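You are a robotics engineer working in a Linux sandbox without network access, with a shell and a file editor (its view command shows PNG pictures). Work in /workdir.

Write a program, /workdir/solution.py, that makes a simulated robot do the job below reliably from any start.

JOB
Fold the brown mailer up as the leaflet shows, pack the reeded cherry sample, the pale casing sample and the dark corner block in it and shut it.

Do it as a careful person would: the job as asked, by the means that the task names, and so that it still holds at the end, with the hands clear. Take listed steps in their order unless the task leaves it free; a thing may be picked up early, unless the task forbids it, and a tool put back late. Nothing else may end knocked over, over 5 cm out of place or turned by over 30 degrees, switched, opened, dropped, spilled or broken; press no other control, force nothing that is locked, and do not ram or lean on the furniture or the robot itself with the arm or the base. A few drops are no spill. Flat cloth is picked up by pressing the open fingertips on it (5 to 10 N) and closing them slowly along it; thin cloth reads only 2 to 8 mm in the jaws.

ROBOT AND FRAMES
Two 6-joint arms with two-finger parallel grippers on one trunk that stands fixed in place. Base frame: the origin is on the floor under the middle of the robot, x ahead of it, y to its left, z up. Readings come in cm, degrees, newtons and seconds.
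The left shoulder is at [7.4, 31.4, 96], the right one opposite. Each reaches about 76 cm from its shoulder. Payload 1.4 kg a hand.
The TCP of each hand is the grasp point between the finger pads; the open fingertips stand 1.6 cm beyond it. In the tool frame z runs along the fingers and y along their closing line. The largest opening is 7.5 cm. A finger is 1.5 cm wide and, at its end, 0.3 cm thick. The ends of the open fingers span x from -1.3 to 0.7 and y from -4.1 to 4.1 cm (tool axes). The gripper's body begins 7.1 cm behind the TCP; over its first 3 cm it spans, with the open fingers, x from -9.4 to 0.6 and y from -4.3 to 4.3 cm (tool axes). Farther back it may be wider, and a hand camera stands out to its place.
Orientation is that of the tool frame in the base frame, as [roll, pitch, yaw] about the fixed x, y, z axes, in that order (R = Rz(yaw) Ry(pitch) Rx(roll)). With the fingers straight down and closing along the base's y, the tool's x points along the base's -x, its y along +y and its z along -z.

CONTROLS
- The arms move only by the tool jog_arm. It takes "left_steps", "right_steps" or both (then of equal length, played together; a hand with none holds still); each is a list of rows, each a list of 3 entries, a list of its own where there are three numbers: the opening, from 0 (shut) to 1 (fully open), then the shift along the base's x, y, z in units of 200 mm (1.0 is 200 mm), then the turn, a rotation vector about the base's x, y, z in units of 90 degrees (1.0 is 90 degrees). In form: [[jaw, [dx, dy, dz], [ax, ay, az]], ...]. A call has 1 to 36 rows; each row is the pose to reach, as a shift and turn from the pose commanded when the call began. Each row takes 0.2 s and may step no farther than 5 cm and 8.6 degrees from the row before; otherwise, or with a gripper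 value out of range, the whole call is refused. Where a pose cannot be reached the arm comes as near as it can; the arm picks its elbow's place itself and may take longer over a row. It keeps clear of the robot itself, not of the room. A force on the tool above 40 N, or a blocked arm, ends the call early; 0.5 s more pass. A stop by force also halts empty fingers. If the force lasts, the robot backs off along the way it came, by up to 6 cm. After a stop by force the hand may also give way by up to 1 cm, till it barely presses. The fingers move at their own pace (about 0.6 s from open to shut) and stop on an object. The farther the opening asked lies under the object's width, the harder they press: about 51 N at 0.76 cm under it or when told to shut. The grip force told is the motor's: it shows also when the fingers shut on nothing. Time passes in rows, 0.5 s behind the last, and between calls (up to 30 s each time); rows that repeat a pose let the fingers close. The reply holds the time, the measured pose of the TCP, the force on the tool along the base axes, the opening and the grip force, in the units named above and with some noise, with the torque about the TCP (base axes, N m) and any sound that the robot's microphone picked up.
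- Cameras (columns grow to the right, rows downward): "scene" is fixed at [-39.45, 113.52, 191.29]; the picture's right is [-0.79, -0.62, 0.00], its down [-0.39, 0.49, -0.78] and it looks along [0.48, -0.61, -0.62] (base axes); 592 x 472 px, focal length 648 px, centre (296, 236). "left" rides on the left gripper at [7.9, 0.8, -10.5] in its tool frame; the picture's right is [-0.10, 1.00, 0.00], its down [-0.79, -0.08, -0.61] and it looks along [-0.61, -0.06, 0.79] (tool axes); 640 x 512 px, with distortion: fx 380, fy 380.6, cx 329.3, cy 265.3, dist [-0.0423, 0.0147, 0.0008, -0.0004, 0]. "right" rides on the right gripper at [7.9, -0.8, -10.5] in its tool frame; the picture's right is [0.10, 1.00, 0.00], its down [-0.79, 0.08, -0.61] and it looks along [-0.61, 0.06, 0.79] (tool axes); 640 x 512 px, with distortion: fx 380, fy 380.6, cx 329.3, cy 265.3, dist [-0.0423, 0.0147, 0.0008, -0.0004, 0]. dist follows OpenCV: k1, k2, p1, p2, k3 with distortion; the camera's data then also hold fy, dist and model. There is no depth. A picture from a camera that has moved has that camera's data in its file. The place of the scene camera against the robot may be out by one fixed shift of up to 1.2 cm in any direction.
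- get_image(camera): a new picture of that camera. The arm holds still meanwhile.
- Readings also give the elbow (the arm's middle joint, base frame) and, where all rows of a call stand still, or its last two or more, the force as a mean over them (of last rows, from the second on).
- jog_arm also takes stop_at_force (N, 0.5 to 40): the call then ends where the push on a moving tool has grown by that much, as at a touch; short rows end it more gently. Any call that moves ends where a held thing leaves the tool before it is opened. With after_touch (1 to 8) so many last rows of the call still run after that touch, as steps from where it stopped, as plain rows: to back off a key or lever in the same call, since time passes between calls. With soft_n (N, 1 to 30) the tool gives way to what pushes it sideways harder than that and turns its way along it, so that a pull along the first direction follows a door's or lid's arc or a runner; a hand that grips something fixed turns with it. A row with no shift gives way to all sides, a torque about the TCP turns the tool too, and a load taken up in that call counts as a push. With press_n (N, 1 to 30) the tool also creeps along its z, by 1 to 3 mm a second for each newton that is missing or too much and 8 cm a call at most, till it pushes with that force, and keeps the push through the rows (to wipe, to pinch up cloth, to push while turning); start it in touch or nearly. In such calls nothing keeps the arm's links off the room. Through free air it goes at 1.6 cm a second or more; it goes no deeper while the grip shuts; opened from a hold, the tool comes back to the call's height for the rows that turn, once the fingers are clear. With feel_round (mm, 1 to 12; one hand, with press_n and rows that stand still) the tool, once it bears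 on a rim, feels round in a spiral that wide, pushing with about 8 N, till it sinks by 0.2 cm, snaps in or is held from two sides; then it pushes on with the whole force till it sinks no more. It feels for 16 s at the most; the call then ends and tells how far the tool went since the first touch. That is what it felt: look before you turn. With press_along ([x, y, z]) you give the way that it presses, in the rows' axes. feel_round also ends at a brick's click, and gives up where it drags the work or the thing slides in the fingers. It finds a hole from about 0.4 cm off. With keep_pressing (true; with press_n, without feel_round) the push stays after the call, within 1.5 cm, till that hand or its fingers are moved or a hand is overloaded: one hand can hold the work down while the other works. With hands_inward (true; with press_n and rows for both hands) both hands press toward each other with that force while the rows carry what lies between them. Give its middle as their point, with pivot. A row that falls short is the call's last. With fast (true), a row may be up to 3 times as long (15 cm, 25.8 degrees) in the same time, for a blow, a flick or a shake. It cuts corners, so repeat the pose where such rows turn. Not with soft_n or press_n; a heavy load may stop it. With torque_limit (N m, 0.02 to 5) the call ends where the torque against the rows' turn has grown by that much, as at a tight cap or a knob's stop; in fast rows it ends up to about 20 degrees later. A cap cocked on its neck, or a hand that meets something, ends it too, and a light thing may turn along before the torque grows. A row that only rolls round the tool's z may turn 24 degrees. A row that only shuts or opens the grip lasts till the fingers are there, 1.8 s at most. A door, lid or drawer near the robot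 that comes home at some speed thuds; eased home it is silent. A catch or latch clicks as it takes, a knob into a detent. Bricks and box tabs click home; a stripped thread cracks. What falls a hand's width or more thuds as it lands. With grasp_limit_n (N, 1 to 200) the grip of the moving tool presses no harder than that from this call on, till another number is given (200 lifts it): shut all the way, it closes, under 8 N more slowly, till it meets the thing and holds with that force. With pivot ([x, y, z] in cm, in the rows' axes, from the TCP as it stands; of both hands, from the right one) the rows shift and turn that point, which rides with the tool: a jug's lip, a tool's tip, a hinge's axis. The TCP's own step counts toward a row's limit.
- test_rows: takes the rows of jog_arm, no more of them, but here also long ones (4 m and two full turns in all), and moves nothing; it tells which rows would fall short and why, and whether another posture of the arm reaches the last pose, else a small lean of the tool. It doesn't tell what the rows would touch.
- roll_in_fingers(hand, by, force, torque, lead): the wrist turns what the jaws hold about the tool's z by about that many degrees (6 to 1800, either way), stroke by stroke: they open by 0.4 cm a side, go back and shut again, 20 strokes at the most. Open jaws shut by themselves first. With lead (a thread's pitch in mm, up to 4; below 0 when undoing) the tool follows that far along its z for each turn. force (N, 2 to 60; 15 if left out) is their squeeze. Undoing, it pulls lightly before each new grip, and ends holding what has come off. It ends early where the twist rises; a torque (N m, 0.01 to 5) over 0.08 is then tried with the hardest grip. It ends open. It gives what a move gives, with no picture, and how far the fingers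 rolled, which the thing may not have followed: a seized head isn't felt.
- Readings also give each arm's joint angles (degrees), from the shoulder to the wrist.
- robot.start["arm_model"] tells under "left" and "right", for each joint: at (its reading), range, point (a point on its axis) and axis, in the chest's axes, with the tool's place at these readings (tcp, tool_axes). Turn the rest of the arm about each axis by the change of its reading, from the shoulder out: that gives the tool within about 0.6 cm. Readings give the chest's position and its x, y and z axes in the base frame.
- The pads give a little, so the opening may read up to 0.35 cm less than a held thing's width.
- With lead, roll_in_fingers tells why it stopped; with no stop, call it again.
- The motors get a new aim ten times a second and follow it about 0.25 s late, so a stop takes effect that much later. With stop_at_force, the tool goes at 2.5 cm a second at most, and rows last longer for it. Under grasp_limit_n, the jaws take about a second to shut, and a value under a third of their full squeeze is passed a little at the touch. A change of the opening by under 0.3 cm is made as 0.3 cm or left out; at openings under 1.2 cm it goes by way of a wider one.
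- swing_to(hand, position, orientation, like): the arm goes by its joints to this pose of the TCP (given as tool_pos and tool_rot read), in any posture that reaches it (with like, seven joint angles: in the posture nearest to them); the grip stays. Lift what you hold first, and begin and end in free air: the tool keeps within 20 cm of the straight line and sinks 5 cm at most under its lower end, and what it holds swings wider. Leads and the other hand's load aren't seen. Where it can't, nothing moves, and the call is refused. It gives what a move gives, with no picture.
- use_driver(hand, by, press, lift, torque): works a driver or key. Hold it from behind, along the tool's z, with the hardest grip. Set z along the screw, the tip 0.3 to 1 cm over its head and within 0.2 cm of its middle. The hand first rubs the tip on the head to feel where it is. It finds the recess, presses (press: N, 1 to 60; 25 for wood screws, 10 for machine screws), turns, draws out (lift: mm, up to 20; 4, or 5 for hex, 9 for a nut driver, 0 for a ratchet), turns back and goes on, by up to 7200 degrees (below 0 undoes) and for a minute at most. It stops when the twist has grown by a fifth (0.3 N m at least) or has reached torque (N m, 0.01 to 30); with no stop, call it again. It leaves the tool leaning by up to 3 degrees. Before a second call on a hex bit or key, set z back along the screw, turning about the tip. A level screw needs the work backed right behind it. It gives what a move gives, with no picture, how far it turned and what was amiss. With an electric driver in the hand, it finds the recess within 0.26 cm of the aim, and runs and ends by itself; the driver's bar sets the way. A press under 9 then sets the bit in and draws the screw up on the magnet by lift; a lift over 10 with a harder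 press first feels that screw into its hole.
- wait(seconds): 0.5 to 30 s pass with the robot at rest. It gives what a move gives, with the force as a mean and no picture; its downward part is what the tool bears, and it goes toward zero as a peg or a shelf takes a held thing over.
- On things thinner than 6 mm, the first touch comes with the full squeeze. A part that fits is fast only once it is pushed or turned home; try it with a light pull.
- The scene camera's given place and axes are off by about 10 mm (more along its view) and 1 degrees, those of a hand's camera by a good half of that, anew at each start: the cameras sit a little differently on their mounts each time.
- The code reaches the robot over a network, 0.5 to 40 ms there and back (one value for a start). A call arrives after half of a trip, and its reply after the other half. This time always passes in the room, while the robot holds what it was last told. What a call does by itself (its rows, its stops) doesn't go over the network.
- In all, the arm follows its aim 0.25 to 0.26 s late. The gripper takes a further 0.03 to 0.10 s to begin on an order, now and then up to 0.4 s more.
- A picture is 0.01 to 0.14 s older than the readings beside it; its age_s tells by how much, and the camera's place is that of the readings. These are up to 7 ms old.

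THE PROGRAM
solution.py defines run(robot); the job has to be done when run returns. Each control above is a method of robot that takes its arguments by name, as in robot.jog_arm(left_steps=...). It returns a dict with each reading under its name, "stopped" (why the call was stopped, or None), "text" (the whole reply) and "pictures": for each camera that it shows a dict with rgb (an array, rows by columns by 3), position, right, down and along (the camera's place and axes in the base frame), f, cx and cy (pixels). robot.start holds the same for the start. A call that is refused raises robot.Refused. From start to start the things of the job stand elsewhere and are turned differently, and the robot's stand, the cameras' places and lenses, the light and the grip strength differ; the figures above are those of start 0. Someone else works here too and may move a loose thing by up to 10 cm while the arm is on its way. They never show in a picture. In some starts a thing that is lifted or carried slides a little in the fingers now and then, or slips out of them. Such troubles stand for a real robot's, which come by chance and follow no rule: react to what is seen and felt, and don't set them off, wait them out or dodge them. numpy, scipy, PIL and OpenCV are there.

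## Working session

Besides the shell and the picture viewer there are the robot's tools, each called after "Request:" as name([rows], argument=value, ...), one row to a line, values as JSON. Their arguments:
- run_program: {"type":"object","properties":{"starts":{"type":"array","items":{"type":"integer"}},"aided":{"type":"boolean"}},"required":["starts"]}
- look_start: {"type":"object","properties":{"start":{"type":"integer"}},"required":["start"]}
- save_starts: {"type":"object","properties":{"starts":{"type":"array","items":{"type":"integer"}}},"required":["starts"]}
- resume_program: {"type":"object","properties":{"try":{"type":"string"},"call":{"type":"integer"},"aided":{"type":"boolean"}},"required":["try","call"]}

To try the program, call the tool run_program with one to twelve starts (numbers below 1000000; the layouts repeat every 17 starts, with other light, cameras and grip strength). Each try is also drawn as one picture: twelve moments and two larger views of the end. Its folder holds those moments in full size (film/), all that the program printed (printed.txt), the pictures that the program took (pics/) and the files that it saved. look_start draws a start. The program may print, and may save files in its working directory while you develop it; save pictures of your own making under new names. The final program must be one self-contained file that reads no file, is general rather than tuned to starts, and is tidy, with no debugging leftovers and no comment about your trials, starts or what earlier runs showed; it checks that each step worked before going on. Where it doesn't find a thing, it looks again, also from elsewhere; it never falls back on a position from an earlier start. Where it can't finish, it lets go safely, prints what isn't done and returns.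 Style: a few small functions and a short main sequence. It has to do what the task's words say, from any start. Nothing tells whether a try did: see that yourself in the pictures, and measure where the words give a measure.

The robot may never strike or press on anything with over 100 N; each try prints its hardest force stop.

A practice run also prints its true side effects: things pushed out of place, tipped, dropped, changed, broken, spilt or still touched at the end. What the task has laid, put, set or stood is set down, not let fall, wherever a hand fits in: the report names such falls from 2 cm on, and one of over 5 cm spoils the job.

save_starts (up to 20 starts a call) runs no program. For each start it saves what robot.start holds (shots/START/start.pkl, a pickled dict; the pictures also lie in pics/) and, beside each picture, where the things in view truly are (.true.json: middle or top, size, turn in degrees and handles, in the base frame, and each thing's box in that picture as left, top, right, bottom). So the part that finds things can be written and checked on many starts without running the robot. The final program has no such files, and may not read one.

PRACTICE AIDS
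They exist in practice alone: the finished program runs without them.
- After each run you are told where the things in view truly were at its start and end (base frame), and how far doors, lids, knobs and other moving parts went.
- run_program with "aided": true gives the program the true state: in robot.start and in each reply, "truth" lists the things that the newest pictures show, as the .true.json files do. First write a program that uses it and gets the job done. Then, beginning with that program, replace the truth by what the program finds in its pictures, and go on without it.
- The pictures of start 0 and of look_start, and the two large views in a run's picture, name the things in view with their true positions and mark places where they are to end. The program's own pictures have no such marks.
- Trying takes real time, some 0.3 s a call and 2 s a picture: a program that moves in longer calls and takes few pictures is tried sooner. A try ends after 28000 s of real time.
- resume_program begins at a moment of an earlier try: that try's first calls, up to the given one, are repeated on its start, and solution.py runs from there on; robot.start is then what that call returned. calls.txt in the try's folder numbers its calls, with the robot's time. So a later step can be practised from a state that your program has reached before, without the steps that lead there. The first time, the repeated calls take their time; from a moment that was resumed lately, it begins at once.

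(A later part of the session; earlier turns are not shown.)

Request:
run_program(starts=[63,64,65,66,67,68,69,70,71,72,73,74])

```text
start 63: the program ran to its end; ended at 1019 s after 540 calls; force stops 0; side effects: none; picture: runs/127_start63/film.png
truly, at the start (base frame, cm): brown mailer middle [37.6, -6.1, 74.1], turned -113.0 degrees; reeded cherry sample middle [45.6, 25.9, 74.9], turned 34.0 degrees; brown mailer inside top [37.9, -6.2, 74.3], turned -113.0 degrees; pale casing sample middle [29.7, 21.0, 74.9], turned -125.0 degrees; dark corner block middle [44.2, -33.2, 74.9], turned 175.0 degrees; brown mailer left front ear middle [34.1, 8.3, 74.1], turned to -0.0 degrees (shut 90.0, open 0.0); brown mailer left outer wall middle [42.5, 5.9, 74.1], turned to -0.0 degrees (shut 90.0, open 0.0); brown mailer left wall top middle [43.9, 9.1, 74.1], turned to 0.0 degrees (shut 90.0, open 0.0); brown mailer front wall middle [29.4, -2.7, 74.1], turned to 0.0 degrees (shut 90.0, open 0.0); brown mailer left inner wall middle [45.2, 12.3, 74.1], turned to 0.0 degrees (shut 90.0, open 0.0); brown mailer right outer wall middle [32.6, -18.1, 74.1], turned to -0.0 degrees (shut 90.0, open 0.0); brown mailer right wall top middle [31.2, -21.3, 74.1], turned to 0.0 degrees (shut 90.0, open 0.0); brown mailer right front ear middle [25.0, -13.8, 74.1], turned to -0.0 degrees (shut 90.0, open 0.0); brown mailer right inner wall middle [29.9, -24.5, 74.1], turned to 0.0 degrees (shut 90.0, open 0.0); brown mailer right back ear middle [41.0, -20.5, 74.1], turned to 0.0 degrees (shut 90.0, open 0.0); brown mailer left back ear middle [50.2, 1.7, 74.1], turned to 0.0 degrees (shut 90.0, open 0.0)
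truly, at the end (base frame, cm): brown mailer middle [43.8, 0.6, 74.1], turned -82.0 degrees; reeded cherry sample middle [43.5, 5.7, 75.2], turned 96.0 degrees; brown mailer inside top [44.2, 0.6, 74.3], turned -82.0 degrees; pale casing sample middle [44.5, -4.0, 75.2], turned -83.0 degrees; dark corner block middle [43.8, 0.8, 75.2], turned -172.0 degrees; brown mailer left wall top middle [42.5, 10.0, 80.5], turned to 85.6 degrees (shut 90.0, open 0.0); brown mailer left outer wall middle [42.4, 10.3, 77.3], turned to 89.6 degrees (shut 90.0, open 0.0); brown mailer left inner wall middle [42.5, 9.6, 77.4], turned to 93.7 degrees (shut 90.0, open 0.0); brown mailer left lid wing middle [42.7, 9.2, 77.9], turned to 91.2 degrees (shut 90.0, open 0.0); brown mailer right wall top middle [45.1, -8.9, 80.5], turned to 90.2 degrees (shut 90.0, open 0.0); brown mailer right outer wall middle [45.1, -9.2, 77.3], turned to 89.6 degrees (shut 90.0, open 0.0); brown mailer right inner wall middle [45.0, -8.5, 77.3], turned to 89.1 degrees (shut 90.0, open 0.0); brown mailer right lid wing middle [45.1, -8.1, 77.9], turned to 89.0 degrees (shut 90.0, open 0.0); brown mailer right back ear middle [48.2, -8.4, 77.1], turned to 89.5 degrees (shut 90.0, open 0.0); brown mailer lid middle [43.8, 0.6, 80.2], turned to 91.5 degrees (shut 90.0, open 0.0); brown mailer front wall middle [38.1, -0.2, 77.3], turned to 89.3 degrees (shut 90.0, open 0.0)
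truly, parts that move: brown mailer left front ear turns from 90 (shut) to 0 (open) degrees: -0 at the start, -0 to 146.4 on the way, 89.5 at the end; brown mailer left outer wall turns from 90 (shut) to 0 (open) degrees: -0 at the start, -0.3 to 90.4 on the way, 89.6 at the end; brown mailer left wall top turns from 90 (shut) to 0 (open) degrees: 0 at the start, 0 to 143.3 on the way, 85.6 at the end; brown mailer front wall turns from 90 (shut) to 0 (open) degrees: 0 at the start, -1.2 to 90.3 on the way, 89.3 at the end; brown mailer left inner wall turns from 90 (shut) to 0 (open) degrees: 0 at the start, 0 to 109.2 on the way, 93.7 at the end; brown mailer right outer wall turns from 90 (shut) to 0 (open) degrees: -0 at the start, -0 to 90.4 on the way, 89.6 at the end; brown mailer right wall top turns from 90 (shut) to 0 (open) degrees: 0 at the start, -0.2 to 149.4 on the way, 90.2 at the end; brown mailer right front ear turns from 90 (shut) to 0 (open) degrees: -0 at the start, -0 to 140.6 on the way, 89.5 at the end
The mailer is folded, packed and shut.

start 64: the program ran to its end; ended at 1013 s after 537 calls; force stops 0; side effects: none; picture: runs/127_start64/film.png
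truly, at the start (base frame, cm): brown mailer middle [42.4, -14.4, 74.1], turned -92.0 degrees; reeded cherry sample middle [33.6, 18.7, 74.9], turned 127.0 degrees; pale casing sample middle [54.6, 13.4, 74.9], turned -134.0 degrees; dark corner block middle [37.9, -52.2, 74.9], turned 69.0 degrees; brown mailer left front ear middle [34.1, -2.2, 74.1], turned to -0.0 degrees (shut 90.0, open 0.0); brown mailer right front ear middle [33.3, -26.1, 74.1], turned to -0.0 degrees (shut 90.0, open 0.0); brown mailer left wall top middle [42.9, 2.0, 74.1], turned to 0.0 degrees (shut 90.0, open 0.0); brown mailer left inner wall middle [43.1, 5.5, 74.1], turned to 0.0 degrees (shut 90.0, open 0.0); brown mailer left outer wall middle [42.8, -1.4, 74.1], turned to -0.0 degrees (shut 90.0, open 0.0); brown mailer right outer wall middle [42.0, -27.4, 74.1], turned to -0.0 degrees (shut 90.0, open 0.0); brown mailer front wall middle [33.6, -14.1, 74.1], turned to 0.0 degrees (shut 90.0, open 0.0); brown mailer right wall top middle [41.9, -30.9, 74.1], turned to 0.0 degrees (shut 90.0, open 0.0); brown mailer right inner wall middle [41.7, -34.3, 74.1], turned to 0.0 degrees (shut 90.0, open 0.0); brown mailer right back ear middle [50.7, -26.7, 74.1], turned to 0.0 degrees (shut 90.0, open 0.0); brown mailer left back ear middle [51.5, -2.7, 74.1], turned to 0.0 degrees (shut 90.0, open 0.0); brown mailer back wall middle [51.2, -14.7, 74.1], turned to -0.0 degrees (shut 90.0, open 0.0)
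truly, at the end (base frame, cm): brown mailer middle [43.4, 0.3, 74.1], turned -83.0 degrees; reeded cherry sample middle [43.0, 5.5, 75.2], turned 95.0 degrees; brown mailer inside top [43.8, 0.4, 74.3], turned -83.0 degrees; pale casing sample middle [43.9, -4.1, 75.2], turned -82.0 degrees; dark corner block middle [43.5, 0.7, 75.2], turned 96.0 degrees; brown mailer left wall top middle [42.2, 9.8, 80.5], turned to 90.4 degrees (shut 90.0, open 0.0); brown mailer left outer wall middle [42.2, 10.1, 77.3], turned to 89.6 degrees (shut 90.0, open 0.0); brown mailer right wall top middle [44.6, -9.1, 80.5], turned to 89.7 degrees (shut 90.0, open 0.0); brown mailer left lid wing middle [42.4, 9.0, 77.9], turned to 89.0 degrees (shut 90.0, open 0.0); brown mailer right outer wall middle [44.6, -9.5, 77.3], turned to 89.6 degrees (shut 90.0, open 0.0); brown mailer right inner wall middle [44.5, -8.8, 77.4], turned to 89.7 degrees (shut 90.0, open 0.0); brown mailer right lid wing middle [44.6, -8.3, 77.9], turned to 89.8 degrees (shut 90.0, open 0.0); brown mailer right back ear middle [47.6, -8.7, 77.1], turned to 89.5 degrees (shut 90.0, open 0.0); brown mailer lid middle [43.4, 0.3, 80.2], turned to 91.5 degrees (shut 90.0, open 0.0); brown mailer front wall middle [37.7, -0.4, 77.3], turned to 89.4 degrees (shut 90.0, open 0.0); brown mailer tuck flap middle [38.0, -0.4, 77.2], turned to 88.1 degrees (shut 90.0, open 0.0)
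truly, parts that move: brown mailer left front ear turns from 90 (shut) to 0 (open) degrees: -0 at the start, -0 to 143.6 on the way, 89.5 at the end; brown mailer right front ear turns from 90 (shut) to 0 (open) degrees: -0 at the start, -0.1 to 142.5 on the way, 89.5 at the end; brown mailer left wall top turns from 90 (shut) to 0 (open) degrees: 0 at the start, -0.2 to 147.8 on the way, 90.4 at the end; brown mailer left inner wall turns from 90 (shut) to 0 (open) degrees: 0 at the start, 0 to 106.8 on the way, 88.9 at the end; brown mailer left outer wall turns from 90 (shut) to 0 (open) degrees: -0 at the start, -0.5 to 90.4 on the way, 89.6 at the end; brown mailer right outer wall turns from 90 (shut) to 0 (open) degrees: -0 at the start, -0 to 90.4 on the way, 89.6 at the end; brown mailer front wall turns from 90 (shut) to 0 (open) degrees: 0 at the start, -0.7 to 90.7 on the way, 89.4 at the end; brown mailer right wall top turns from 90 (shut) to 0 (open) degrees: 0 at the start, -0.2 to 146.8 on the way, 89.7 at the end
The mailer is folded, packed and shut.

start 65: the program ran to its end; ended at 1030 s after 547 calls; force stops 0; side effects: none; picture: runs/127_start65/film.png
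truly, at the start (base frame, cm): brown mailer middle [40.9, -12.5, 74.1], turned -105.0 degrees; reeded cherry sample middle [34.1, 15.5, 74.9], turned -37.0 degrees; brown mailer inside top [41.3, -12.6, 74.3], turned -105.0 degrees; pale casing sample middle [63.3, 12.5, 74.9], turned 7.0 degrees; dark corner block middle [49.8, -37.9, 74.9], turned 119.0 degrees; brown mailer right front ear middle [29.4, -21.8, 74.1], turned to -0.0 degrees (shut 90.0, open 0.0); brown mailer right outer wall middle [37.5, -25.0, 74.1], turned to -0.0 degrees (shut 90.0, open 0.0); brown mailer right wall top middle [36.6, -28.4, 74.1], turned to 0.0 degrees (shut 90.0, open 0.0); brown mailer left front ear middle [35.7, 1.4, 74.1], turned to -0.0 degrees (shut 90.0, open 0.0); brown mailer right inner wall middle [35.7, -31.7, 74.1], turned to 0.0 degrees (shut 90.0, open 0.0); brown mailer front wall middle [32.5, -10.2, 74.1], turned to 0.0 degrees (shut 90.0, open 0.0); brown mailer right back ear middle [46.2, -26.3, 74.1], turned to 0.0 degrees (shut 90.0, open 0.0); brown mailer left outer wall middle [44.3, 0.1, 74.1], turned to -0.0 degrees (shut 90.0, open 0.0); brown mailer left wall top middle [45.2, 3.5, 74.1], turned to 0.0 degrees (shut 90.0, open 0.0); brown mailer left inner wall middle [46.1, 6.8, 74.1], turned to 0.0 degrees (shut 90.0, open 0.0); brown mailer back wall middle [49.4, -14.8, 74.1], turned to -0.0 degrees (shut 90.0, open 0.0)
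truly, at the end (base frame, cm): brown mailer middle [42.7, 0.0, 74.1], turned -82.0 degrees; reeded cherry sample middle [42.3, 5.2, 75.2], turned -84.0 degrees; brown mailer inside top [43.0, 0.1, 74.3], turned -82.0 degrees; pale casing sample middle [43.6, -5.0, 75.2], turned 100.0 degrees; dark corner block middle [42.8, 0.0, 75.2], turned -174.0 degrees; brown mailer left wall top middle [41.4, 9.4, 80.4], turned to 90.7 degrees (shut 90.0, open 0.0); brown mailer left outer wall middle [41.3, 9.8, 77.3], turned to 89.6 degrees (shut 90.0, open 0.0); brown mailer right wall top middle [43.9, -9.4, 80.5], turned to 90.2 degrees (shut 90.0, open 0.0); brown mailer left lid wing middle [41.6, 8.6, 77.9], turned to 90.0 degrees (shut 90.0, open 0.0); brown mailer right outer wall middle [44.0, -9.8, 77.3], turned to 89.6 degrees (shut 90.0, open 0.0); brown mailer right inner wall middle [43.9, -9.1, 77.4], turned to 89.2 degrees (shut 90.0, open 0.0); brown mailer right lid wing middle [43.9, -8.6, 77.9], turned to 91.2 degrees (shut 90.0, open 0.0); brown mailer right back ear middle [47.0, -9.0, 77.1], turned to 89.5 degrees (shut 90.0, open 0.0); brown mailer front wall middle [37.0, -0.7, 77.3], turned to 89.4 degrees (shut 90.0, open 0.0); brown mailer lid middle [42.7, 0.0, 80.2], turned to 91.5 degrees (shut 90.0, open 0.0); brown mailer tuck flap middle [37.3, -0.7, 77.2], turned to 88.1 degrees (shut 90.0, open 0.0)
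truly, parts that move: brown mailer right front ear turns from 90 (shut) to 0 (open) degrees: -0 at the start, -0 to 145.2 on the way, 89.5 at the end; brown mailer right outer wall turns from 90 (shut) to 0 (open) degrees: -0 at the start, -0 to 90.4 on the way, 89.6 at the end; brown mailer right wall top turns from 90 (shut) to 0 (open) degrees: 0 at the start, -0.2 to 150 on the way, 90.2 at the end; brown mailer left front ear turns from 90 (shut) to 0 (open) degrees: -0 at the start, -0 to 142.3 on the way, 89.5 at the end; brown mailer right inner wall turns from 90 (shut) to 0 (open) degrees: 0 at the start, 0 to 108.1 on the way, 89.2 at the end; brown mailer front wall turns from 90 (shut) to 0 (open) degrees: 0 at the start, -0.5 to 91.2 on the way, 89.4 at the end; brown mailer right back ear turns from 90 (shut) to 0 (open) degrees: 0 at the start, -78.3 to 148.6 on the way, 89.5 at the end; brown mailer left outer wall turns from 90 (shut) to 0 (open) degrees: -0 at the start, -1.4 to 90.4 on the way, 89.6 at the end
The mailer is folded, packed and shut.

start 66: the program ran to its end; ended at 1094 s after 568 calls; force stops 0; side effects: none; picture: runs/127_start66/film.png
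truly, at the start (base frame, cm): brown mailer middle [40.0, -18.6, 74.1], turned -177.0 degrees; reeded cherry sample middle [42.7, 8.7, 74.9], turned 152.0 degrees; brown mailer inside top [40.0, -19.0, 74.3], turned -177.0 degrees; pale casing sample middle [36.4, 22.7, 74.9], turned -48.0 degrees; dark corner block middle [36.3, -53.6, 74.9], turned -108.0 degrees; brown mailer right front ear middle [27.6, -10.5, 74.1], turned to -0.0 degrees (shut 90.0, open 0.0); brown mailer right back ear middle [28.4, -27.8, 74.1], turned to 0.0 degrees (shut 90.0, open 0.0); brown mailer right outer wall middle [27.0, -19.2, 74.1], turned to -0.0 degrees (shut 90.0, open 0.0); brown mailer right wall top middle [23.5, -19.4, 74.1], turned to 0.0 degrees (shut 90.0, open 0.0); brown mailer right lid wing middle [29.8, -36.6, 74.1], turned to 0.0 degrees (shut 90.0, open 0.0); brown mailer front wall middle [39.6, -9.8, 74.1], turned to 0.0 degrees (shut 90.0, open 0.0); brown mailer right inner wall middle [20.1, -19.6, 74.1], turned to 0.0 degrees (shut 90.0, open 0.0); brown mailer back wall middle [40.4, -27.4, 74.1], turned to -0.0 degrees (shut 90.0, open 0.0); brown mailer lid middle [40.9, -36.0, 74.1], turned to -0.0 degrees (shut 90.0, open 0.0); brown mailer tuck flap middle [41.3, -44.3, 74.1], turned to -0.0 degrees (shut 90.0, open 0.0); brown mailer left front ear middle [51.6, -9.4, 74.1], turned to -0.0 degrees (shut 90.0, open 0.0)
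truly, at the end (base frame, cm): brown mailer middle [43.1, 0.5, 74.1], turned -86.0 degrees; reeded cherry sample middle [43.4, 5.6, 75.2], turned -87.0 degrees; brown mailer inside top [43.5, 0.5, 74.3], turned -86.0 degrees; pale casing sample middle [44.0, -4.1, 75.2], turned -84.0 degrees; dark corner block middle [43.4, 0.6, 75.2], turned -85.0 degrees; brown mailer left wall top middle [42.5, 10.0, 80.4], turned to 90.6 degrees (shut 90.0, open 0.0); brown mailer right wall top middle [43.8, -9.0, 80.5], turned to 85.0 degrees (shut 90.0, open 0.0); brown mailer left outer wall middle [42.4, 10.3, 77.3], turned to 89.6 degrees (shut 90.0, open 0.0); brown mailer left inner wall middle [42.5, 9.6, 77.3], turned to 88.7 degrees (shut 90.0, open 0.0); brown mailer left lid wing middle [42.6, 9.2, 77.9], turned to 89.0 degrees (shut 90.0, open 0.0); brown mailer right outer wall middle [43.9, -9.4, 77.3], turned to 89.6 degrees (shut 90.0, open 0.0); brown mailer right inner wall middle [43.8, -8.7, 77.4], turned to 94.4 degrees (shut 90.0, open 0.0); brown mailer right lid wing middle [43.9, -8.2, 77.9], turned to 90.9 degrees (shut 90.0, open 0.0); brown mailer right back ear middle [46.9, -8.8, 77.1], turned to 89.5 degrees (shut 90.0, open 0.0); brown mailer lid middle [43.2, 0.5, 80.2], turned to 91.5 degrees (shut 90.0, open 0.0); brown mailer front wall middle [37.5, 0.0, 77.3], turned to 89.4 degrees (shut 90.0, open 0.0)
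truly, parts that move: brown mailer right front ear turns from 90 (shut) to 0 (open) degrees: -0 at the start, -0 to 143.8 on the way, 89.5 at the end; brown mailer right back ear turns from 90 (shut) to 0 (open) degrees: 0 at the start, -78.4 to 149.5 on the way, 89.5 at the end; brown mailer right outer wall turns from 90 (shut) to 0 (open) degrees: -0 at the start, -0 to 90.4 on the way, 89.6 at the end; brown mailer right wall top turns from 90 (shut) to 0 (open) degrees: 0 at the start, -0.3 to 150.4 on the way, 85 at the end; brown mailer right lid wing turns from 90 (shut) to 0 (open) degrees: 0 at the start, 0 to 154.6 on the way, 90.9 at the end; brown mailer front wall turns from 90 (shut) to 0 (open) degrees: 0 at the start, -0.4 to 90.8 on the way, 89.4 at the end; brown mailer right inner wall turns from 90 (shut) to 0 (open) degrees: 0 at the start, 0 to 109.9 on the way, 94.4 at the end; brown mailer back wall turns from 90 (shut) to 0 (open) degrees: -0 at the start, -0.1 to 161.2 on the way, 90.9 at the end
The mailer is folded, packed and shut.

start 67: the program ran to its end; ended at 1025 s after 536 calls; force stops 0; side effects: none; picture: runs/127_start67/film.png
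truly, at the start (base frame, cm): brown mailer middle [41.6, -4.5, 74.1], turned -86.0 degrees; reeded cherry sample middle [33.2, 26.8, 74.9], turned 104.0 degrees; brown mailer inside top [42.0, -4.5, 74.3], turned -86.0 degrees; pale casing sample middle [57.8, 17.8, 74.9], turned -105.0 degrees; dark corner block middle [48.6, -40.5, 74.9], turned -137.0 degrees; brown mailer right front ear middle [33.8, -17.1, 74.1], turned to -0.0 degrees (shut 90.0, open 0.0); brown mailer left front ear middle [32.0, 6.8, 74.1], turned to -0.0 degrees (shut 90.0, open 0.0); brown mailer left wall top middle [40.3, 11.9, 74.1], turned to 0.0 degrees (shut 90.0, open 0.0); brown mailer left inner wall middle [40.1, 15.4, 74.1], turned to 0.0 degrees (shut 90.0, open 0.0); brown mailer left outer wall middle [40.6, 8.5, 74.1], turned to -0.0 degrees (shut 90.0, open 0.0); brown mailer right wall top middle [42.8, -20.9, 74.1], turned to 0.0 degrees (shut 90.0, open 0.0); brown mailer right outer wall middle [42.5, -17.5, 74.1], turned to -0.0 degrees (shut 90.0, open 0.0); brown mailer right inner wall middle [43.1, -24.4, 74.1], turned to 0.0 degrees (shut 90.0, open 0.0); brown mailer front wall middle [32.8, -5.2, 74.1], turned to 0.0 degrees (shut 90.0, open 0.0); brown mailer left back ear middle [49.3, 8.1, 74.1], turned to 0.0 degrees (shut 90.0, open 0.0); brown mailer right back ear middle [51.1, -15.8, 74.1], turned to 0.0 degrees (shut 90.0, open 0.0)
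truly, at the end (base frame, cm): brown mailer middle [45.7, 0.4, 74.1], turned -83.0 degrees; reeded cherry sample middle [45.7, 5.2, 75.2], turned 94.0 degrees; brown mailer inside top [46.1, 0.5, 74.3], turned -83.0 degrees; pale casing sample middle [46.7, -4.4, 75.2], turned -85.0 degrees; dark corner block middle [46.0, 0.3, 75.2], turned -84.0 degrees; brown mailer left wall top middle [44.6, 9.9, 80.5], turned to 89.7 degrees (shut 90.0, open 0.0); brown mailer left outer wall middle [44.5, 10.2, 77.3], turned to 89.6 degrees (shut 90.0, open 0.0); brown mailer right wall top middle [46.8, -9.0, 80.5], turned to 87.6 degrees (shut 90.0, open 0.0); brown mailer left lid wing middle [44.8, 8.9, 77.9], turned to 93.4 degrees (shut 90.0, open 0.0); brown mailer right outer wall middle [46.8, -9.4, 77.3], turned to 89.6 degrees (shut 90.0, open 0.0); brown mailer right inner wall middle [46.7, -8.7, 77.4], turned to 91.8 degrees (shut 90.0, open 0.0); brown mailer right lid wing middle [46.8, -8.1, 77.9], turned to 91.7 degrees (shut 90.0, open 0.0); brown mailer right back ear middle [49.8, -8.7, 77.1], turned to 89.5 degrees (shut 90.0, open 0.0); brown mailer lid middle [45.7, 0.4, 80.2], turned to 91.5 degrees (shut 90.0, open 0.0); brown mailer front wall middle [40.0, -0.2, 77.3], turned to 89.3 degrees (shut 90.0, open 0.0); brown mailer tuck flap middle [40.3, -0.2, 77.2], turned to 88.1 degrees (shut 90.0, open 0.0)
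truly, parts that move: brown mailer right front ear turns from 90 (shut) to 0 (open) degrees: -0 at the start, -0 to 141.3 on the way, 89.5 at the end; brown mailer left front ear turns from 90 (shut) to 0 (open) degrees: -0 at the start, -0 to 141.1 on the way, 89.5 at the end; brown mailer left wall top turns from 90 (shut) to 0 (open) degrees: 0 at the start, 0 to 148.4 on the way, 89.7 at the end; brown mailer left inner wall turns from 90 (shut) to 0 (open) degrees: 0 at the start, 0 to 104.7 on the way, 89.6 at the end; brown mailer left outer wall turns from 90 (shut) to 0 (open) degrees: -0 at the start, -0.4 to 90.4 on the way, 89.6 at the end; brown mailer right wall top turns from 90 (shut) to 0 (open) degrees: 0 at the start, -0.2 to 148 on the way, 87.6 at the end; brown mailer right outer wall turns from 90 (shut) to 0 (open) degrees: -0 at the start, -0.1 to 90.4 on the way, 89.6 at the end; brown mailer right inner wall turns from 90 (shut) to 0 (open) degrees: 0 at the start, 0 to 108.6 on the way, 91.8 at the end
The mailer is folded, packed and shut.

start 68: the program ran to its end; ended at 1020 s after 548 calls; force stops 0; side effects: none; picture: runs/127_start68/film.png
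truly, at the start (base frame, cm): brown mailer middle [46.9, 10.9, 74.1], turned 51.0 degrees; reeded cherry sample middle [43.7, 41.3, 74.9], turned 103.0 degrees; brown mailer inside top [46.5, 11.2, 74.3], turned 51.0 degrees; pale casing sample middle [63.0, 39.2, 74.9], turned 153.0 degrees; dark corner block middle [49.8, -39.2, 74.9], turned 45.0 degrees; brown mailer right lid wing middle [40.1, 30.5, 74.1], turned to 0.0 degrees (shut 90.0, open 0.0); brown mailer left inner wall middle [34.4, -4.6, 74.1], turned to 0.0 degrees (shut 90.0, open 0.0); brown mailer lid middle [33.3, 21.9, 74.1], turned to -0.0 degrees (shut 90.0, open 0.0); brown mailer left wall top middle [36.5, -1.9, 74.1], turned to 0.0 degrees (shut 90.0, open 0.0); brown mailer right back ear middle [47.6, 25.7, 74.1], turned to 0.0 degrees (shut 90.0, open 0.0); brown mailer tuck flap middle [26.8, 27.0, 74.1], turned to -0.0 degrees (shut 90.0, open 0.0); brown mailer back wall middle [40.0, 16.5, 74.1], turned to -0.0 degrees (shut 90.0, open 0.0); brown mailer left outer wall middle [38.7, 0.8, 74.1], turned to -0.0 degrees (shut 90.0, open 0.0); brown mailer left back ear middle [32.6, 7.0, 74.1], turned to 0.0 degrees (shut 90.0, open 0.0); brown mailer left lid wing middle [26.3, 13.3, 74.1], turned to 0.0 degrees (shut 90.0, open 0.0); brown mailer right outer wall middle [55.0, 21.1, 74.1], turned to -0.0 degrees (shut 90.0, open 0.0)
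truly, at the end (base frame, cm): brown mailer middle [43.2, 1.0, 74.1], turned -85.0 degrees; reeded cherry sample middle [43.3, 6.0, 75.2], turned 93.0 degrees; brown mailer inside top [43.6, 1.1, 74.3], turned -85.0 degrees; pale casing sample middle [44.1, -4.0, 75.2], turned 99.0 degrees; dark corner block middle [43.4, 1.0, 75.2], turned 95.0 degrees; brown mailer left wall top middle [42.3, 10.5, 80.4], turned to 90.9 degrees (shut 90.0, open 0.0); brown mailer left outer wall middle [42.2, 10.8, 77.3], turned to 89.6 degrees (shut 90.0, open 0.0); brown mailer right wall top middle [44.1, -8.4, 80.4], turned to 92.0 degrees (shut 90.0, open 0.0); brown mailer left inner wall middle [42.3, 10.1, 77.3], turned to 88.5 degrees (shut 90.0, open 0.0); brown mailer left lid wing middle [42.5, 9.7, 77.9], turned to 89.7 degrees (shut 90.0, open 0.0); brown mailer right outer wall middle [44.1, -8.8, 77.3], turned to 89.6 degrees (shut 90.0, open 0.0); brown mailer right inner wall middle [44.0, -8.1, 77.3], turned to 87.3 degrees (shut 90.0, open 0.0); brown mailer right lid wing middle [44.1, -7.6, 77.9], turned to 89.9 degrees (shut 90.0, open 0.0); brown mailer right back ear middle [47.2, -8.1, 77.1], turned to 89.5 degrees (shut 90.0, open 0.0); brown mailer lid middle [43.2, 1.0, 80.2], turned to 91.5 degrees (shut 90.0, open 0.0); brown mailer front wall middle [37.5, 0.5, 77.3], turned to 89.4 degrees (shut 90.0, open 0.0)
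truly, parts that move: brown mailer right lid wing turns from 90 (shut) to 0 (open) degrees: 0 at the start, 0 to 153.1 on the way, 89.9 at the end; brown mailer left inner wall turns from 90 (shut) to 0 (open) degrees: 0 at the start, 0 to 107.2 on the way, 88.5 at the end; brown mailer lid turns from 90 (shut) to 0 (open) degrees: -0 at the start, -5.1 to 91.5 on the way, 91.5 at the end; brown mailer left wall top turns from 90 (shut) to 0 (open) degrees: 0 at the start, 0 to 147.2 on the way, 90.9 at the end; brown mailer right back ear turns from 90 (shut) to 0 (open) degrees: 0 at the start, -78.2 to 153.2 on the way, 89.5 at the end; brown mailer tuck flap turns from 90 (shut) to 0 (open) degrees: -0 at the start, -0.7 to 124 on the way, 88.1 at the end; brown mailer back wall turns from 90 (shut) to 0 (open) degrees: -0 at the start, -0 to 161.2 on the way, 90.9 at the end; brown mailer left outer wall turns from 90 (shut) to 0 (open) degrees: -0 at the start, -0.3 to 90.4 on the way, 89.6 at the end
The mailer is folded, packed and shut.

start 69: the program ran to its end; ended at 1012 s after 535 calls; force stops 0; side effects: none; picture: runs/127_start69/film.png
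truly, at the start (base frame, cm): brown mailer middle [37.4, -6.8, 74.1], turned -102.0 degrees; reeded cherry sample middle [29.8, 17.2, 74.9], turned -6.0 degrees; brown mailer inside top [37.8, -6.9, 74.3], turned -102.0 degrees; pale casing sample middle [41.3, 30.1, 74.9], turned 88.0 degrees; dark corner block middle [37.7, -39.5, 74.9], turned 80.0 degrees; brown mailer left front ear middle [31.4, 6.7, 74.1], turned to -0.0 degrees (shut 90.0, open 0.0); brown mailer right front ear middle [26.4, -16.8, 74.1], turned to -0.0 degrees (shut 90.0, open 0.0); brown mailer right outer wall middle [34.7, -19.6, 74.1], turned to -0.0 degrees (shut 90.0, open 0.0); brown mailer front wall middle [28.8, -5.0, 74.1], turned to 0.0 degrees (shut 90.0, open 0.0); brown mailer right wall top middle [34.0, -23.0, 74.1], turned to 0.0 degrees (shut 90.0, open 0.0); brown mailer left wall top middle [40.8, 9.3, 74.1], turned to 0.0 degrees (shut 90.0, open 0.0); brown mailer left inner wall middle [41.5, 12.7, 74.1], turned to 0.0 degrees (shut 90.0, open 0.0); brown mailer left outer wall middle [40.1, 5.9, 74.1], turned to -0.0 degrees (shut 90.0, open 0.0); brown mailer right inner wall middle [33.3, -26.3, 74.1], turned to 0.0 degrees (shut 90.0, open 0.0); brown mailer right back ear middle [43.4, -20.4, 74.1], turned to 0.0 degrees (shut 90.0, open 0.0); brown mailer back wall middle [46.0, -8.6, 74.1], turned to -0.0 degrees (shut 90.0, open 0.0)
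truly, at the end (base frame, cm): brown mailer middle [43.7, 0.6, 74.1], turned -84.0 degrees; reeded cherry sample middle [43.8, 5.6, 75.2], turned 92.0 degrees; brown mailer inside top [44.1, 0.6, 74.3], turned -84.0 degrees; pale casing sample middle [44.4, -4.5, 75.2], turned 98.0 degrees; dark corner block middle [44.1, 0.6, 75.2], turned 94.0 degrees; brown mailer left wall top middle [42.8, 10.0, 80.4], turned to 90.9 degrees (shut 90.0, open 0.0); brown mailer right wall top middle [44.6, -8.9, 80.5], turned to 89.8 degrees (shut 90.0, open 0.0); brown mailer left outer wall middle [42.7, 10.4, 77.3], turned to 89.6 degrees (shut 90.0, open 0.0); brown mailer left inner wall middle [42.8, 9.7, 77.3], turned to 88.4 degrees (shut 90.0, open 0.0); brown mailer left lid wing middle [43.0, 9.2, 77.9], turned to 91.3 degrees (shut 90.0, open 0.0); brown mailer right outer wall middle [44.6, -9.2, 77.3], turned to 89.6 degrees (shut 90.0, open 0.0); brown mailer right inner wall middle [44.6, -8.5, 77.4], turned to 89.5 degrees (shut 90.0, open 0.0); brown mailer right lid wing middle [44.6, -8.0, 77.9], turned to 90.9 degrees (shut 90.0, open 0.0); brown mailer right back ear middle [47.7, -8.6, 77.1], turned to 89.5 degrees (shut 90.0, open 0.0); brown mailer lid middle [43.7, 0.6, 80.2], turned to 91.5 degrees (shut 90.0, open 0.0); brown mailer front wall middle [38.0, 0.0, 77.3], turned to 89.4 degrees (shut 90.0, open 0.0)
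truly, parts that move: brown mailer left front ear turns from 90 (shut) to 0 (open) degrees: -0 at the start, -0 to 146 on the way, 89.5 at the end; brown mailer right front ear turns from 90 (shut) to 0 (open) degrees: -0 at the start, -0 to 141.1 on the way, 89.5 at the end; brown mailer right outer wall turns from 90 (shut) to 0 (open) degrees: -0 at the start, -0 to 90.4 on the way, 89.6 at the end; brown mailer front wall turns from 90 (shut) to 0 (open) degrees: 0 at the start, -1.5 to 90.1 on the way, 89.4 at the end; brown mailer right wall top turns from 90 (shut) to 0 (open) degrees: 0 at the start, 0 to 149.2 on the way, 89.8 at the end; brown mailer left wall top turns from 90 (shut) to 0 (open) degrees: 0 at the start, 0 to 145.6 on the way, 90.9 at the end; brown mailer left inner wall turns from 90 (shut) to 0 (open) degrees: 0 at the start, 0 to 101.5 on the way, 88.4 at the end; brown mailer left outer wall turns from 90 (shut) to 0 (open) degrees: -0 at the start, -0.3 to 90.4 on the way, 89.6 at the end
The mailer is folded, packed and shut.

start 70: the program ran to its end; ended at 1046 s after 559 calls; force stops 0; side effects: none; picture: runs/127_start70/film.png
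truly, at the start (base frame, cm): brown mailer middle [42.9, -18.8, 74.1], turned -111.0 degrees; reeded cherry sample middle [66.4, 21.1, 74.9], turned 87.0 degrees; brown mailer inside top [43.2, -19.0, 74.3], turned -111.0 degrees; pale casing sample middle [56.7, 12.7, 74.9], turned 16.0 degrees; dark corner block middle [37.6, -54.4, 74.9], turned -91.0 degrees; brown mailer front wall middle [34.7, -15.6, 74.1], turned to 0.0 degrees (shut 90.0, open 0.0); brown mailer right front ear middle [30.4, -26.8, 74.1], turned to -0.0 degrees (shut 90.0, open 0.0); brown mailer right outer wall middle [38.1, -30.9, 74.1], turned to -0.0 degrees (shut 90.0, open 0.0); brown mailer left front ear middle [39.2, -4.5, 74.1], turned to -0.0 degrees (shut 90.0, open 0.0); brown mailer right wall top middle [36.9, -34.2, 74.1], turned to 0.0 degrees (shut 90.0, open 0.0); brown mailer right inner wall middle [35.6, -37.3, 74.1], turned to 0.0 degrees (shut 90.0, open 0.0); brown mailer left outer wall middle [47.6, -6.7, 74.1], turned to -0.0 degrees (shut 90.0, open 0.0); brown mailer back wall middle [51.1, -22.0, 74.1], turned to -0.0 degrees (shut 90.0, open 0.0); brown mailer right back ear middle [46.6, -33.1, 74.1], turned to 0.0 degrees (shut 90.0, open 0.0); brown mailer left wall top middle [48.9, -3.5, 74.1], turned to 0.0 degrees (shut 90.0, open 0.0); brown mailer left back ear middle [55.3, -10.8, 74.1], turned to 0.0 degrees (shut 90.0, open 0.0)
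truly, at the end (base frame, cm): brown mailer middle [43.4, 1.3, 74.1], turned -80.0 degrees; reeded cherry sample middle [42.9, 6.4, 75.2], turned 99.0 degrees; brown mailer inside top [43.8, 1.4, 74.3], turned -80.0 degrees; pale casing sample middle [44.6, -3.4, 75.2], turned 102.0 degrees; dark corner block middle [43.6, 1.7, 75.2], turned -81.0 degrees; brown mailer left wall top middle [41.8, 10.7, 80.4], turned to 90.7 degrees (shut 90.0, open 0.0); brown mailer left outer wall middle [41.8, 11.0, 77.3], turned to 89.6 degrees (shut 90.0, open 0.0); brown mailer left inner wall middle [41.9, 10.3, 77.3], turned to 88.7 degrees (shut 90.0, open 0.0); brown mailer left lid wing middle [42.1, 10.0, 77.9], turned to 89.0 degrees (shut 90.0, open 0.0); brown mailer right wall top middle [45.0, -8.1, 80.5], turned to 85.9 degrees (shut 90.0, open 0.0); brown mailer right outer wall middle [45.1, -8.4, 77.3], turned to 89.6 degrees (shut 90.0, open 0.0); brown mailer right inner wall middle [45.0, -7.7, 77.4], turned to 93.5 degrees (shut 90.0, open 0.0); brown mailer right lid wing middle [45.0, -7.1, 77.9], turned to 92.4 degrees (shut 90.0, open 0.0); brown mailer right back ear middle [48.1, -7.5, 77.1], turned to 89.5 degrees (shut 90.0, open 0.0); brown mailer lid middle [43.5, 1.3, 80.2], turned to 91.5 degrees (shut 90.0, open 0.0); brown mailer front wall middle [37.8, 0.4, 77.3], turned to 89.4 degrees (shut 90.0, open 0.0)
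truly, parts that move: brown mailer front wall turns from 90 (shut) to 0 (open) degrees: 0 at the start, -1 to 91 on the way, 89.4 at the end; brown mailer right front ear turns from 90 (shut) to 0 (open) degrees: -0 at the start, -0.1 to 136.5 on the way, 89.5 at the end; brown mailer right outer wall turns from 90 (shut) to 0 (open) degrees: -0 at the start, -0.1 to 90.4 on the way, 89.6 at the end; brown mailer left front ear turns from 90 (shut) to 0 (open) degrees: -0 at the start, -0 to 144.3 on the way, 89.5 at the end; brown mailer right wall top turns from 90 (shut) to 0 (open) degrees: 0 at the start, -0.2 to 147 on the way, 85.9 at the end; brown mailer right inner wall turns from 90 (shut) to 0 (open) degrees: 0 at the start, 0 to 108.8 on the way, 93.5 at the end; brown mailer left outer wall turns from 90 (shut) to 0 (open) degrees: -0 at the start, -0.4 to 90.4 on the way, 89.6 at the end; brown mailer back wall turns from 90 (shut) to 0 (open) degrees: -0 at the start, -0 to 161.2 on the way, 90.9 at the end
The mailer is folded, packed and shut.

start 71: the program ran to its end; ended at 1112 s after 594 calls; force stops 1, the hardest at 40 N; side effects: none; picture: runs/127_start71/film.png
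truly, at the start (base frame, cm): brown mailer middle [42.0, -12.2, 74.1], turned 154.0 degrees; reeded cherry sample middle [28.2, 23.0, 74.9], turned -88.0 degrees; brown mailer inside top [41.8, -12.6, 74.3], turned 154.0 degrees; pale casing sample middle [51.6, 15.7, 74.9], turned -150.0 degrees; dark corner block middle [40.3, -45.6, 74.9], turned -129.0 degrees; brown mailer right front ear middle [35.0, 0.8, 74.1], turned to -0.0 degrees (shut 90.0, open 0.0); brown mailer right inner wall middle [24.1, -3.5, 74.1], turned to -0.0 degrees (shut 90.0, open 0.0); brown mailer right back ear middle [27.4, -14.8, 74.1], turned to 0.0 degrees (shut 90.0, open 0.0); brown mailer right wall top middle [27.1, -5.0, 74.1], turned to -0.0 degrees (shut 90.0, open 0.0); brown mailer right outer wall middle [30.3, -6.5, 74.1], turned to -0.0 degrees (shut 90.0, open 0.0); brown mailer right lid wing middle [24.4, -23.1, 74.1], turned to 0.0 degrees (shut 90.0, open 0.0); brown mailer back wall middle [38.1, -20.1, 74.1], turned to -0.0 degrees (shut 90.0, open 0.0); brown mailer front wall middle [45.8, -4.3, 74.1], turned to 0.0 degrees (shut 90.0, open 0.0); brown mailer lid middle [34.3, -27.9, 74.1], turned to -0.0 degrees (shut 90.0, open 0.0); brown mailer tuck flap middle [30.7, -35.3, 74.1], turned to -0.0 degrees (shut 90.0, open 0.0); brown mailer left back ear middle [49.0, -25.3, 74.1], turned to 0.0 degrees (shut 90.0, open 0.0)
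truly, at the end (base frame, cm): brown mailer middle [42.3, 0.1, 74.1], turned -85.0 degrees; reeded cherry sample middle [42.2, 5.2, 75.2], turned -87.0 degrees; brown mailer inside top [42.7, 0.1, 74.3], turned -85.0 degrees; pale casing sample middle [43.1, -5.0, 75.2], turned -82.0 degrees; dark corner block middle [42.8, 0.5, 75.2], turned -86.0 degrees; brown mailer left wall top middle [41.5, 9.6, 80.4], turned to 92.6 degrees (shut 90.0, open 0.0); brown mailer right wall top middle [43.1, -9.4, 80.4], turned to 90.6 degrees (shut 90.0, open 0.0); brown mailer left outer wall middle [41.4, 9.9, 77.3], turned to 89.6 degrees (shut 90.0, open 0.0); brown mailer left inner wall middle [41.5, 9.2, 77.3], turned to 86.7 degrees (shut 90.0, open 0.0); brown mailer left lid wing middle [41.6, 8.8, 77.9], turned to 89.4 degrees (shut 90.0, open 0.0); brown mailer right outer wall middle [43.1, -9.7, 77.3], turned to 89.6 degrees (shut 90.0, open 0.0); brown mailer right inner wall middle [43.1, -9.0, 77.3], turned to 88.8 degrees (shut 90.0, open 0.0); brown mailer right lid wing middle [43.1, -8.5, 77.9], turned to 92.3 degrees (shut 90.0, open 0.0); brown mailer right back ear middle [46.2, -9.1, 77.1], turned to 89.5 degrees (shut 90.0, open 0.0); brown mailer front wall middle [36.6, -0.4, 77.3], turned to 89.4 degrees (shut 90.0, open 0.0); brown mailer tuck flap middle [36.9, -0.4, 77.2], turned to 88.1 degrees (shut 90.0, open 0.0)
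truly, parts that move: brown mailer right front ear turns from 90 (shut) to 0 (open) degrees: -0 at the start, -0 to 146.5 on the way, 89.5 at the end; brown mailer right inner wall turns from 90 (shut) to 0 (open) degrees: -0 at the start, -0 to 109.5 on the way, 88.8 at the end; brown mailer right back ear turns from 90 (shut) to 0 (open) degrees: 0 at the start, -78.1 to 143.2 on the way, 89.5 at the end; brown mailer right wall top turns from 90 (shut) to 0 (open) degrees: -0 at the start, -0.2 to 147.8 on the way, 90.6 at the end; brown mailer right outer wall turns from 90 (shut) to 0 (open) degrees: -0 at the start, -0 to 90.4 on the way, 89.6 at the end; brown mailer right lid wing turns from 90 (shut) to 0 (open) degrees: 0 at the start, 0 to 156.7 on the way, 92.3 at the end; brown mailer back wall turns from 90 (shut) to 0 (open) degrees: -0 at the start, -0.1 to 161.1 on the way, 90.9 at the end; brown mailer front wall turns from 90 (shut) to 0 (open) degrees: 0 at the start, -1 to 90.6 on the way, 89.4 at the end
The mailer is folded, packed and shut.

start 72: the program ran to its end; ended at 1011 s after 533 calls; force stops 0; side effects: none; picture: runs/127_start72/film.png
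truly, at the start (base frame, cm): brown mailer middle [43.0, -5.1, 74.1], turned -115.0 degrees; reeded cherry sample middle [41.1, 24.8, 74.9], turned 68.0 degrees; brown mailer inside top [43.4, -5.2, 74.3], turned -115.0 degrees; pale casing sample middle [52.0, 25.2, 74.9], turned -81.0 degrees; dark corner block middle [42.9, -31.6, 74.9], turned -100.0 degrees; brown mailer right front ear middle [30.0, -12.2, 74.1], turned to -0.0 degrees (shut 90.0, open 0.0); brown mailer right outer wall middle [37.4, -16.8, 74.1], turned to -0.0 degrees (shut 90.0, open 0.0); brown mailer right wall top middle [35.9, -19.9, 74.1], turned to 0.0 degrees (shut 90.0, open 0.0); brown mailer right inner wall middle [34.5, -23.0, 74.1], turned to 0.0 degrees (shut 90.0, open 0.0); brown mailer front wall middle [35.1, -1.3, 74.1], turned to 0.0 degrees (shut 90.0, open 0.0); brown mailer left front ear middle [40.3, 9.5, 74.1], turned to -0.0 degrees (shut 90.0, open 0.0); brown mailer right back ear middle [45.7, -19.6, 74.1], turned to 0.0 degrees (shut 90.0, open 0.0); brown mailer back wall middle [51.0, -8.8, 74.1], turned to -0.0 degrees (shut 90.0, open 0.0); brown mailer left outer wall middle [48.6, 6.7, 74.1], turned to -0.0 degrees (shut 90.0, open 0.0); brown mailer left wall top middle [50.1, 9.8, 74.1], turned to 0.0 degrees (shut 90.0, open 0.0); brown mailer left inner wall middle [51.6, 12.9, 74.1], turned to 0.0 degrees (shut 90.0, open 0.0)
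truly, at the end (base frame, cm): brown mailer middle [42.0, 0.1, 74.1], turned -84.0 degrees; reeded cherry sample middle [41.9, 4.8, 75.2], turned 96.0 degrees; brown mailer inside top [42.3, 0.2, 74.3], turned -84.0 degrees; pale casing sample middle [42.4, -4.6, 75.2], turned -85.0 degrees; dark corner block middle [42.4, 0.2, 75.2], turned -84.0 degrees; brown mailer left wall top middle [40.9, 9.6, 80.5], turned to 84.7 degrees (shut 90.0, open 0.0); brown mailer right wall top middle [43.0, -9.3, 80.5], turned to 89.8 degrees (shut 90.0, open 0.0); brown mailer left outer wall middle [40.9, 9.9, 77.3], turned to 89.6 degrees (shut 90.0, open 0.0); brown mailer left inner wall middle [40.9, 9.2, 77.4], turned to 94.8 degrees (shut 90.0, open 0.0); brown mailer left lid wing middle [41.1, 8.8, 77.9], turned to 88.9 degrees (shut 90.0, open 0.0); brown mailer right outer wall middle [43.0, -9.7, 77.3], turned to 89.6 degrees (shut 90.0, open 0.0); brown mailer right inner wall middle [43.0, -9.0, 77.4], turned to 89.5 degrees (shut 90.0, open 0.0); brown mailer right lid wing middle [43.0, -8.5, 77.9], turned to 89.1 degrees (shut 90.0, open 0.0); brown mailer right back ear middle [46.1, -9.0, 77.1], turned to 89.5 degrees (shut 90.0, open 0.0); brown mailer front wall middle [36.3, -0.5, 77.3], turned to 89.4 degrees (shut 90.0, open 0.0); brown mailer tuck flap middle [36.6, -0.5, 77.2], turned to 88.1 degrees (shut 90.0, open 0.0)
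truly, parts that move: brown mailer right front ear turns from 90 (shut) to 0 (open) degrees: -0 at the start, -0 to 141.8 on the way, 89.5 at the end; brown mailer right outer wall turns from 90 (shut) to 0 (open) degrees: -0 at the start, -0 to 90.4 on the way, 89.6 at the end; brown mailer right wall top turns from 90 (shut) to 0 (open) degrees: 0 at the start, -0.2 to 147.9 on the way, 89.8 at the end; brown mailer right inner wall turns from 90 (shut) to 0 (open) degrees: 0 at the start, 0 to 109.2 on the way, 89.5 at the end; brown mailer front wall turns from 90 (shut) to 0 (open) degrees: 0 at the start, -1.5 to 90.2 on the way, 89.4 at the end; brown mailer left front ear turns from 90 (shut) to 0 (open) degrees: -0 at the start, -1.2 to 147.7 on the way, 89.5 at the end; brown mailer right back ear turns from 90 (shut) to 0 (open) degrees: 0 at the start, -78 to 147.2 on the way, 89.5 at the end; brown mailer back wall turns from 90 (shut) to 0 (open) degrees: -0 at the start, -0 to 161 on the way, 90.9 at the end
The mailer is folded, packed and shut.

start 73: the program ran to its end; ended at 1001 s after 517 calls; force stops 0; side effects: none; picture: runs/127_start73/film.png
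truly, at the start (base frame, cm): brown mailer middle [54.5, -15.2, 74.1], turned 93.0 degrees; reeded cherry sample middle [40.3, 6.7, 74.9], turned -103.0 degrees; brown mailer inside top [54.1, -15.2, 74.3], turned 93.0 degrees; pale casing sample middle [60.2, 31.0, 74.9], turned -46.0 degrees; dark corner block middle [49.0, -43.4, 74.9], turned 59.0 degrees; brown mailer lid middle [37.1, -16.2, 74.1], turned to -0.0 degrees (shut 90.0, open 0.0); brown mailer tuck flap middle [28.8, -16.7, 74.1], turned to -0.0 degrees (shut 90.0, open 0.0); brown mailer left lid wing middle [37.7, -27.2, 74.1], turned to 0.0 degrees (shut 90.0, open 0.0); brown mailer back wall middle [45.7, -15.7, 74.1], turned to -0.0 degrees (shut 90.0, open 0.0); brown mailer right lid wing middle [36.4, -5.2, 74.1], turned to 0.0 degrees (shut 90.0, open 0.0); brown mailer left back ear middle [46.5, -27.7, 74.1], turned to 0.0 degrees (shut 90.0, open 0.0); brown mailer right back ear middle [45.2, -3.7, 74.1], turned to 0.0 degrees (shut 90.0, open 0.0); brown mailer left outer wall middle [55.3, -28.2, 74.1], turned to -0.0 degrees (shut 90.0, open 0.0); brown mailer left wall top middle [55.4, -31.7, 74.1], turned to 0.0 degrees (shut 90.0, open 0.0); brown mailer right outer wall middle [53.8, -2.2, 74.1], turned to -0.0 degrees (shut 90.0, open 0.0); brown mailer left inner wall middle [55.6, -35.1, 74.1], turned to 0.0 degrees (shut 90.0, open 0.0)
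truly, at the end (base frame, cm): brown mailer middle [42.3, 0.7, 74.1], turned -87.0 degrees; reeded cherry sample middle [42.2, 5.7, 75.2], turned -89.0 degrees; brown mailer inside top [42.7, 0.7, 74.3], turned -87.0 degrees; pale casing sample middle [43.1, -3.6, 75.2], turned -87.0 degrees; dark corner block middle [42.4, 1.0, 75.2], turned 93.0 degrees; brown mailer left wall top middle [41.8, 10.2, 80.4], turned to 92.1 degrees (shut 90.0, open 0.0); brown mailer right wall top middle [42.9, -8.8, 80.5], turned to 89.9 degrees (shut 90.0, open 0.0); brown mailer left outer wall middle [41.8, 10.5, 77.3], turned to 89.6 degrees (shut 90.0, open 0.0); brown mailer left inner wall middle [41.8, 9.8, 77.3], turned to 87.3 degrees (shut 90.0, open 0.0); brown mailer left lid wing middle [42.0, 9.4, 77.9], turned to 89.1 degrees (shut 90.0, open 0.0); brown mailer right outer wall middle [42.9, -9.2, 77.3], turned to 89.6 degrees (shut 90.0, open 0.0); brown mailer right inner wall middle [42.9, -8.4, 77.4], turned to 89.4 degrees (shut 90.0, open 0.0); brown mailer right lid wing middle [43.0, -8.0, 77.9], turned to 91.0 degrees (shut 90.0, open 0.0); brown mailer right back ear middle [46.0, -8.6, 77.1], turned to 89.5 degrees (shut 90.0, open 0.0); brown mailer lid middle [42.4, 0.7, 80.2], turned to 91.5 degrees (shut 90.0, open 0.0); brown mailer front wall middle [36.7, 0.4, 77.3], turned to 89.4 degrees (shut 90.0, open 0.0)
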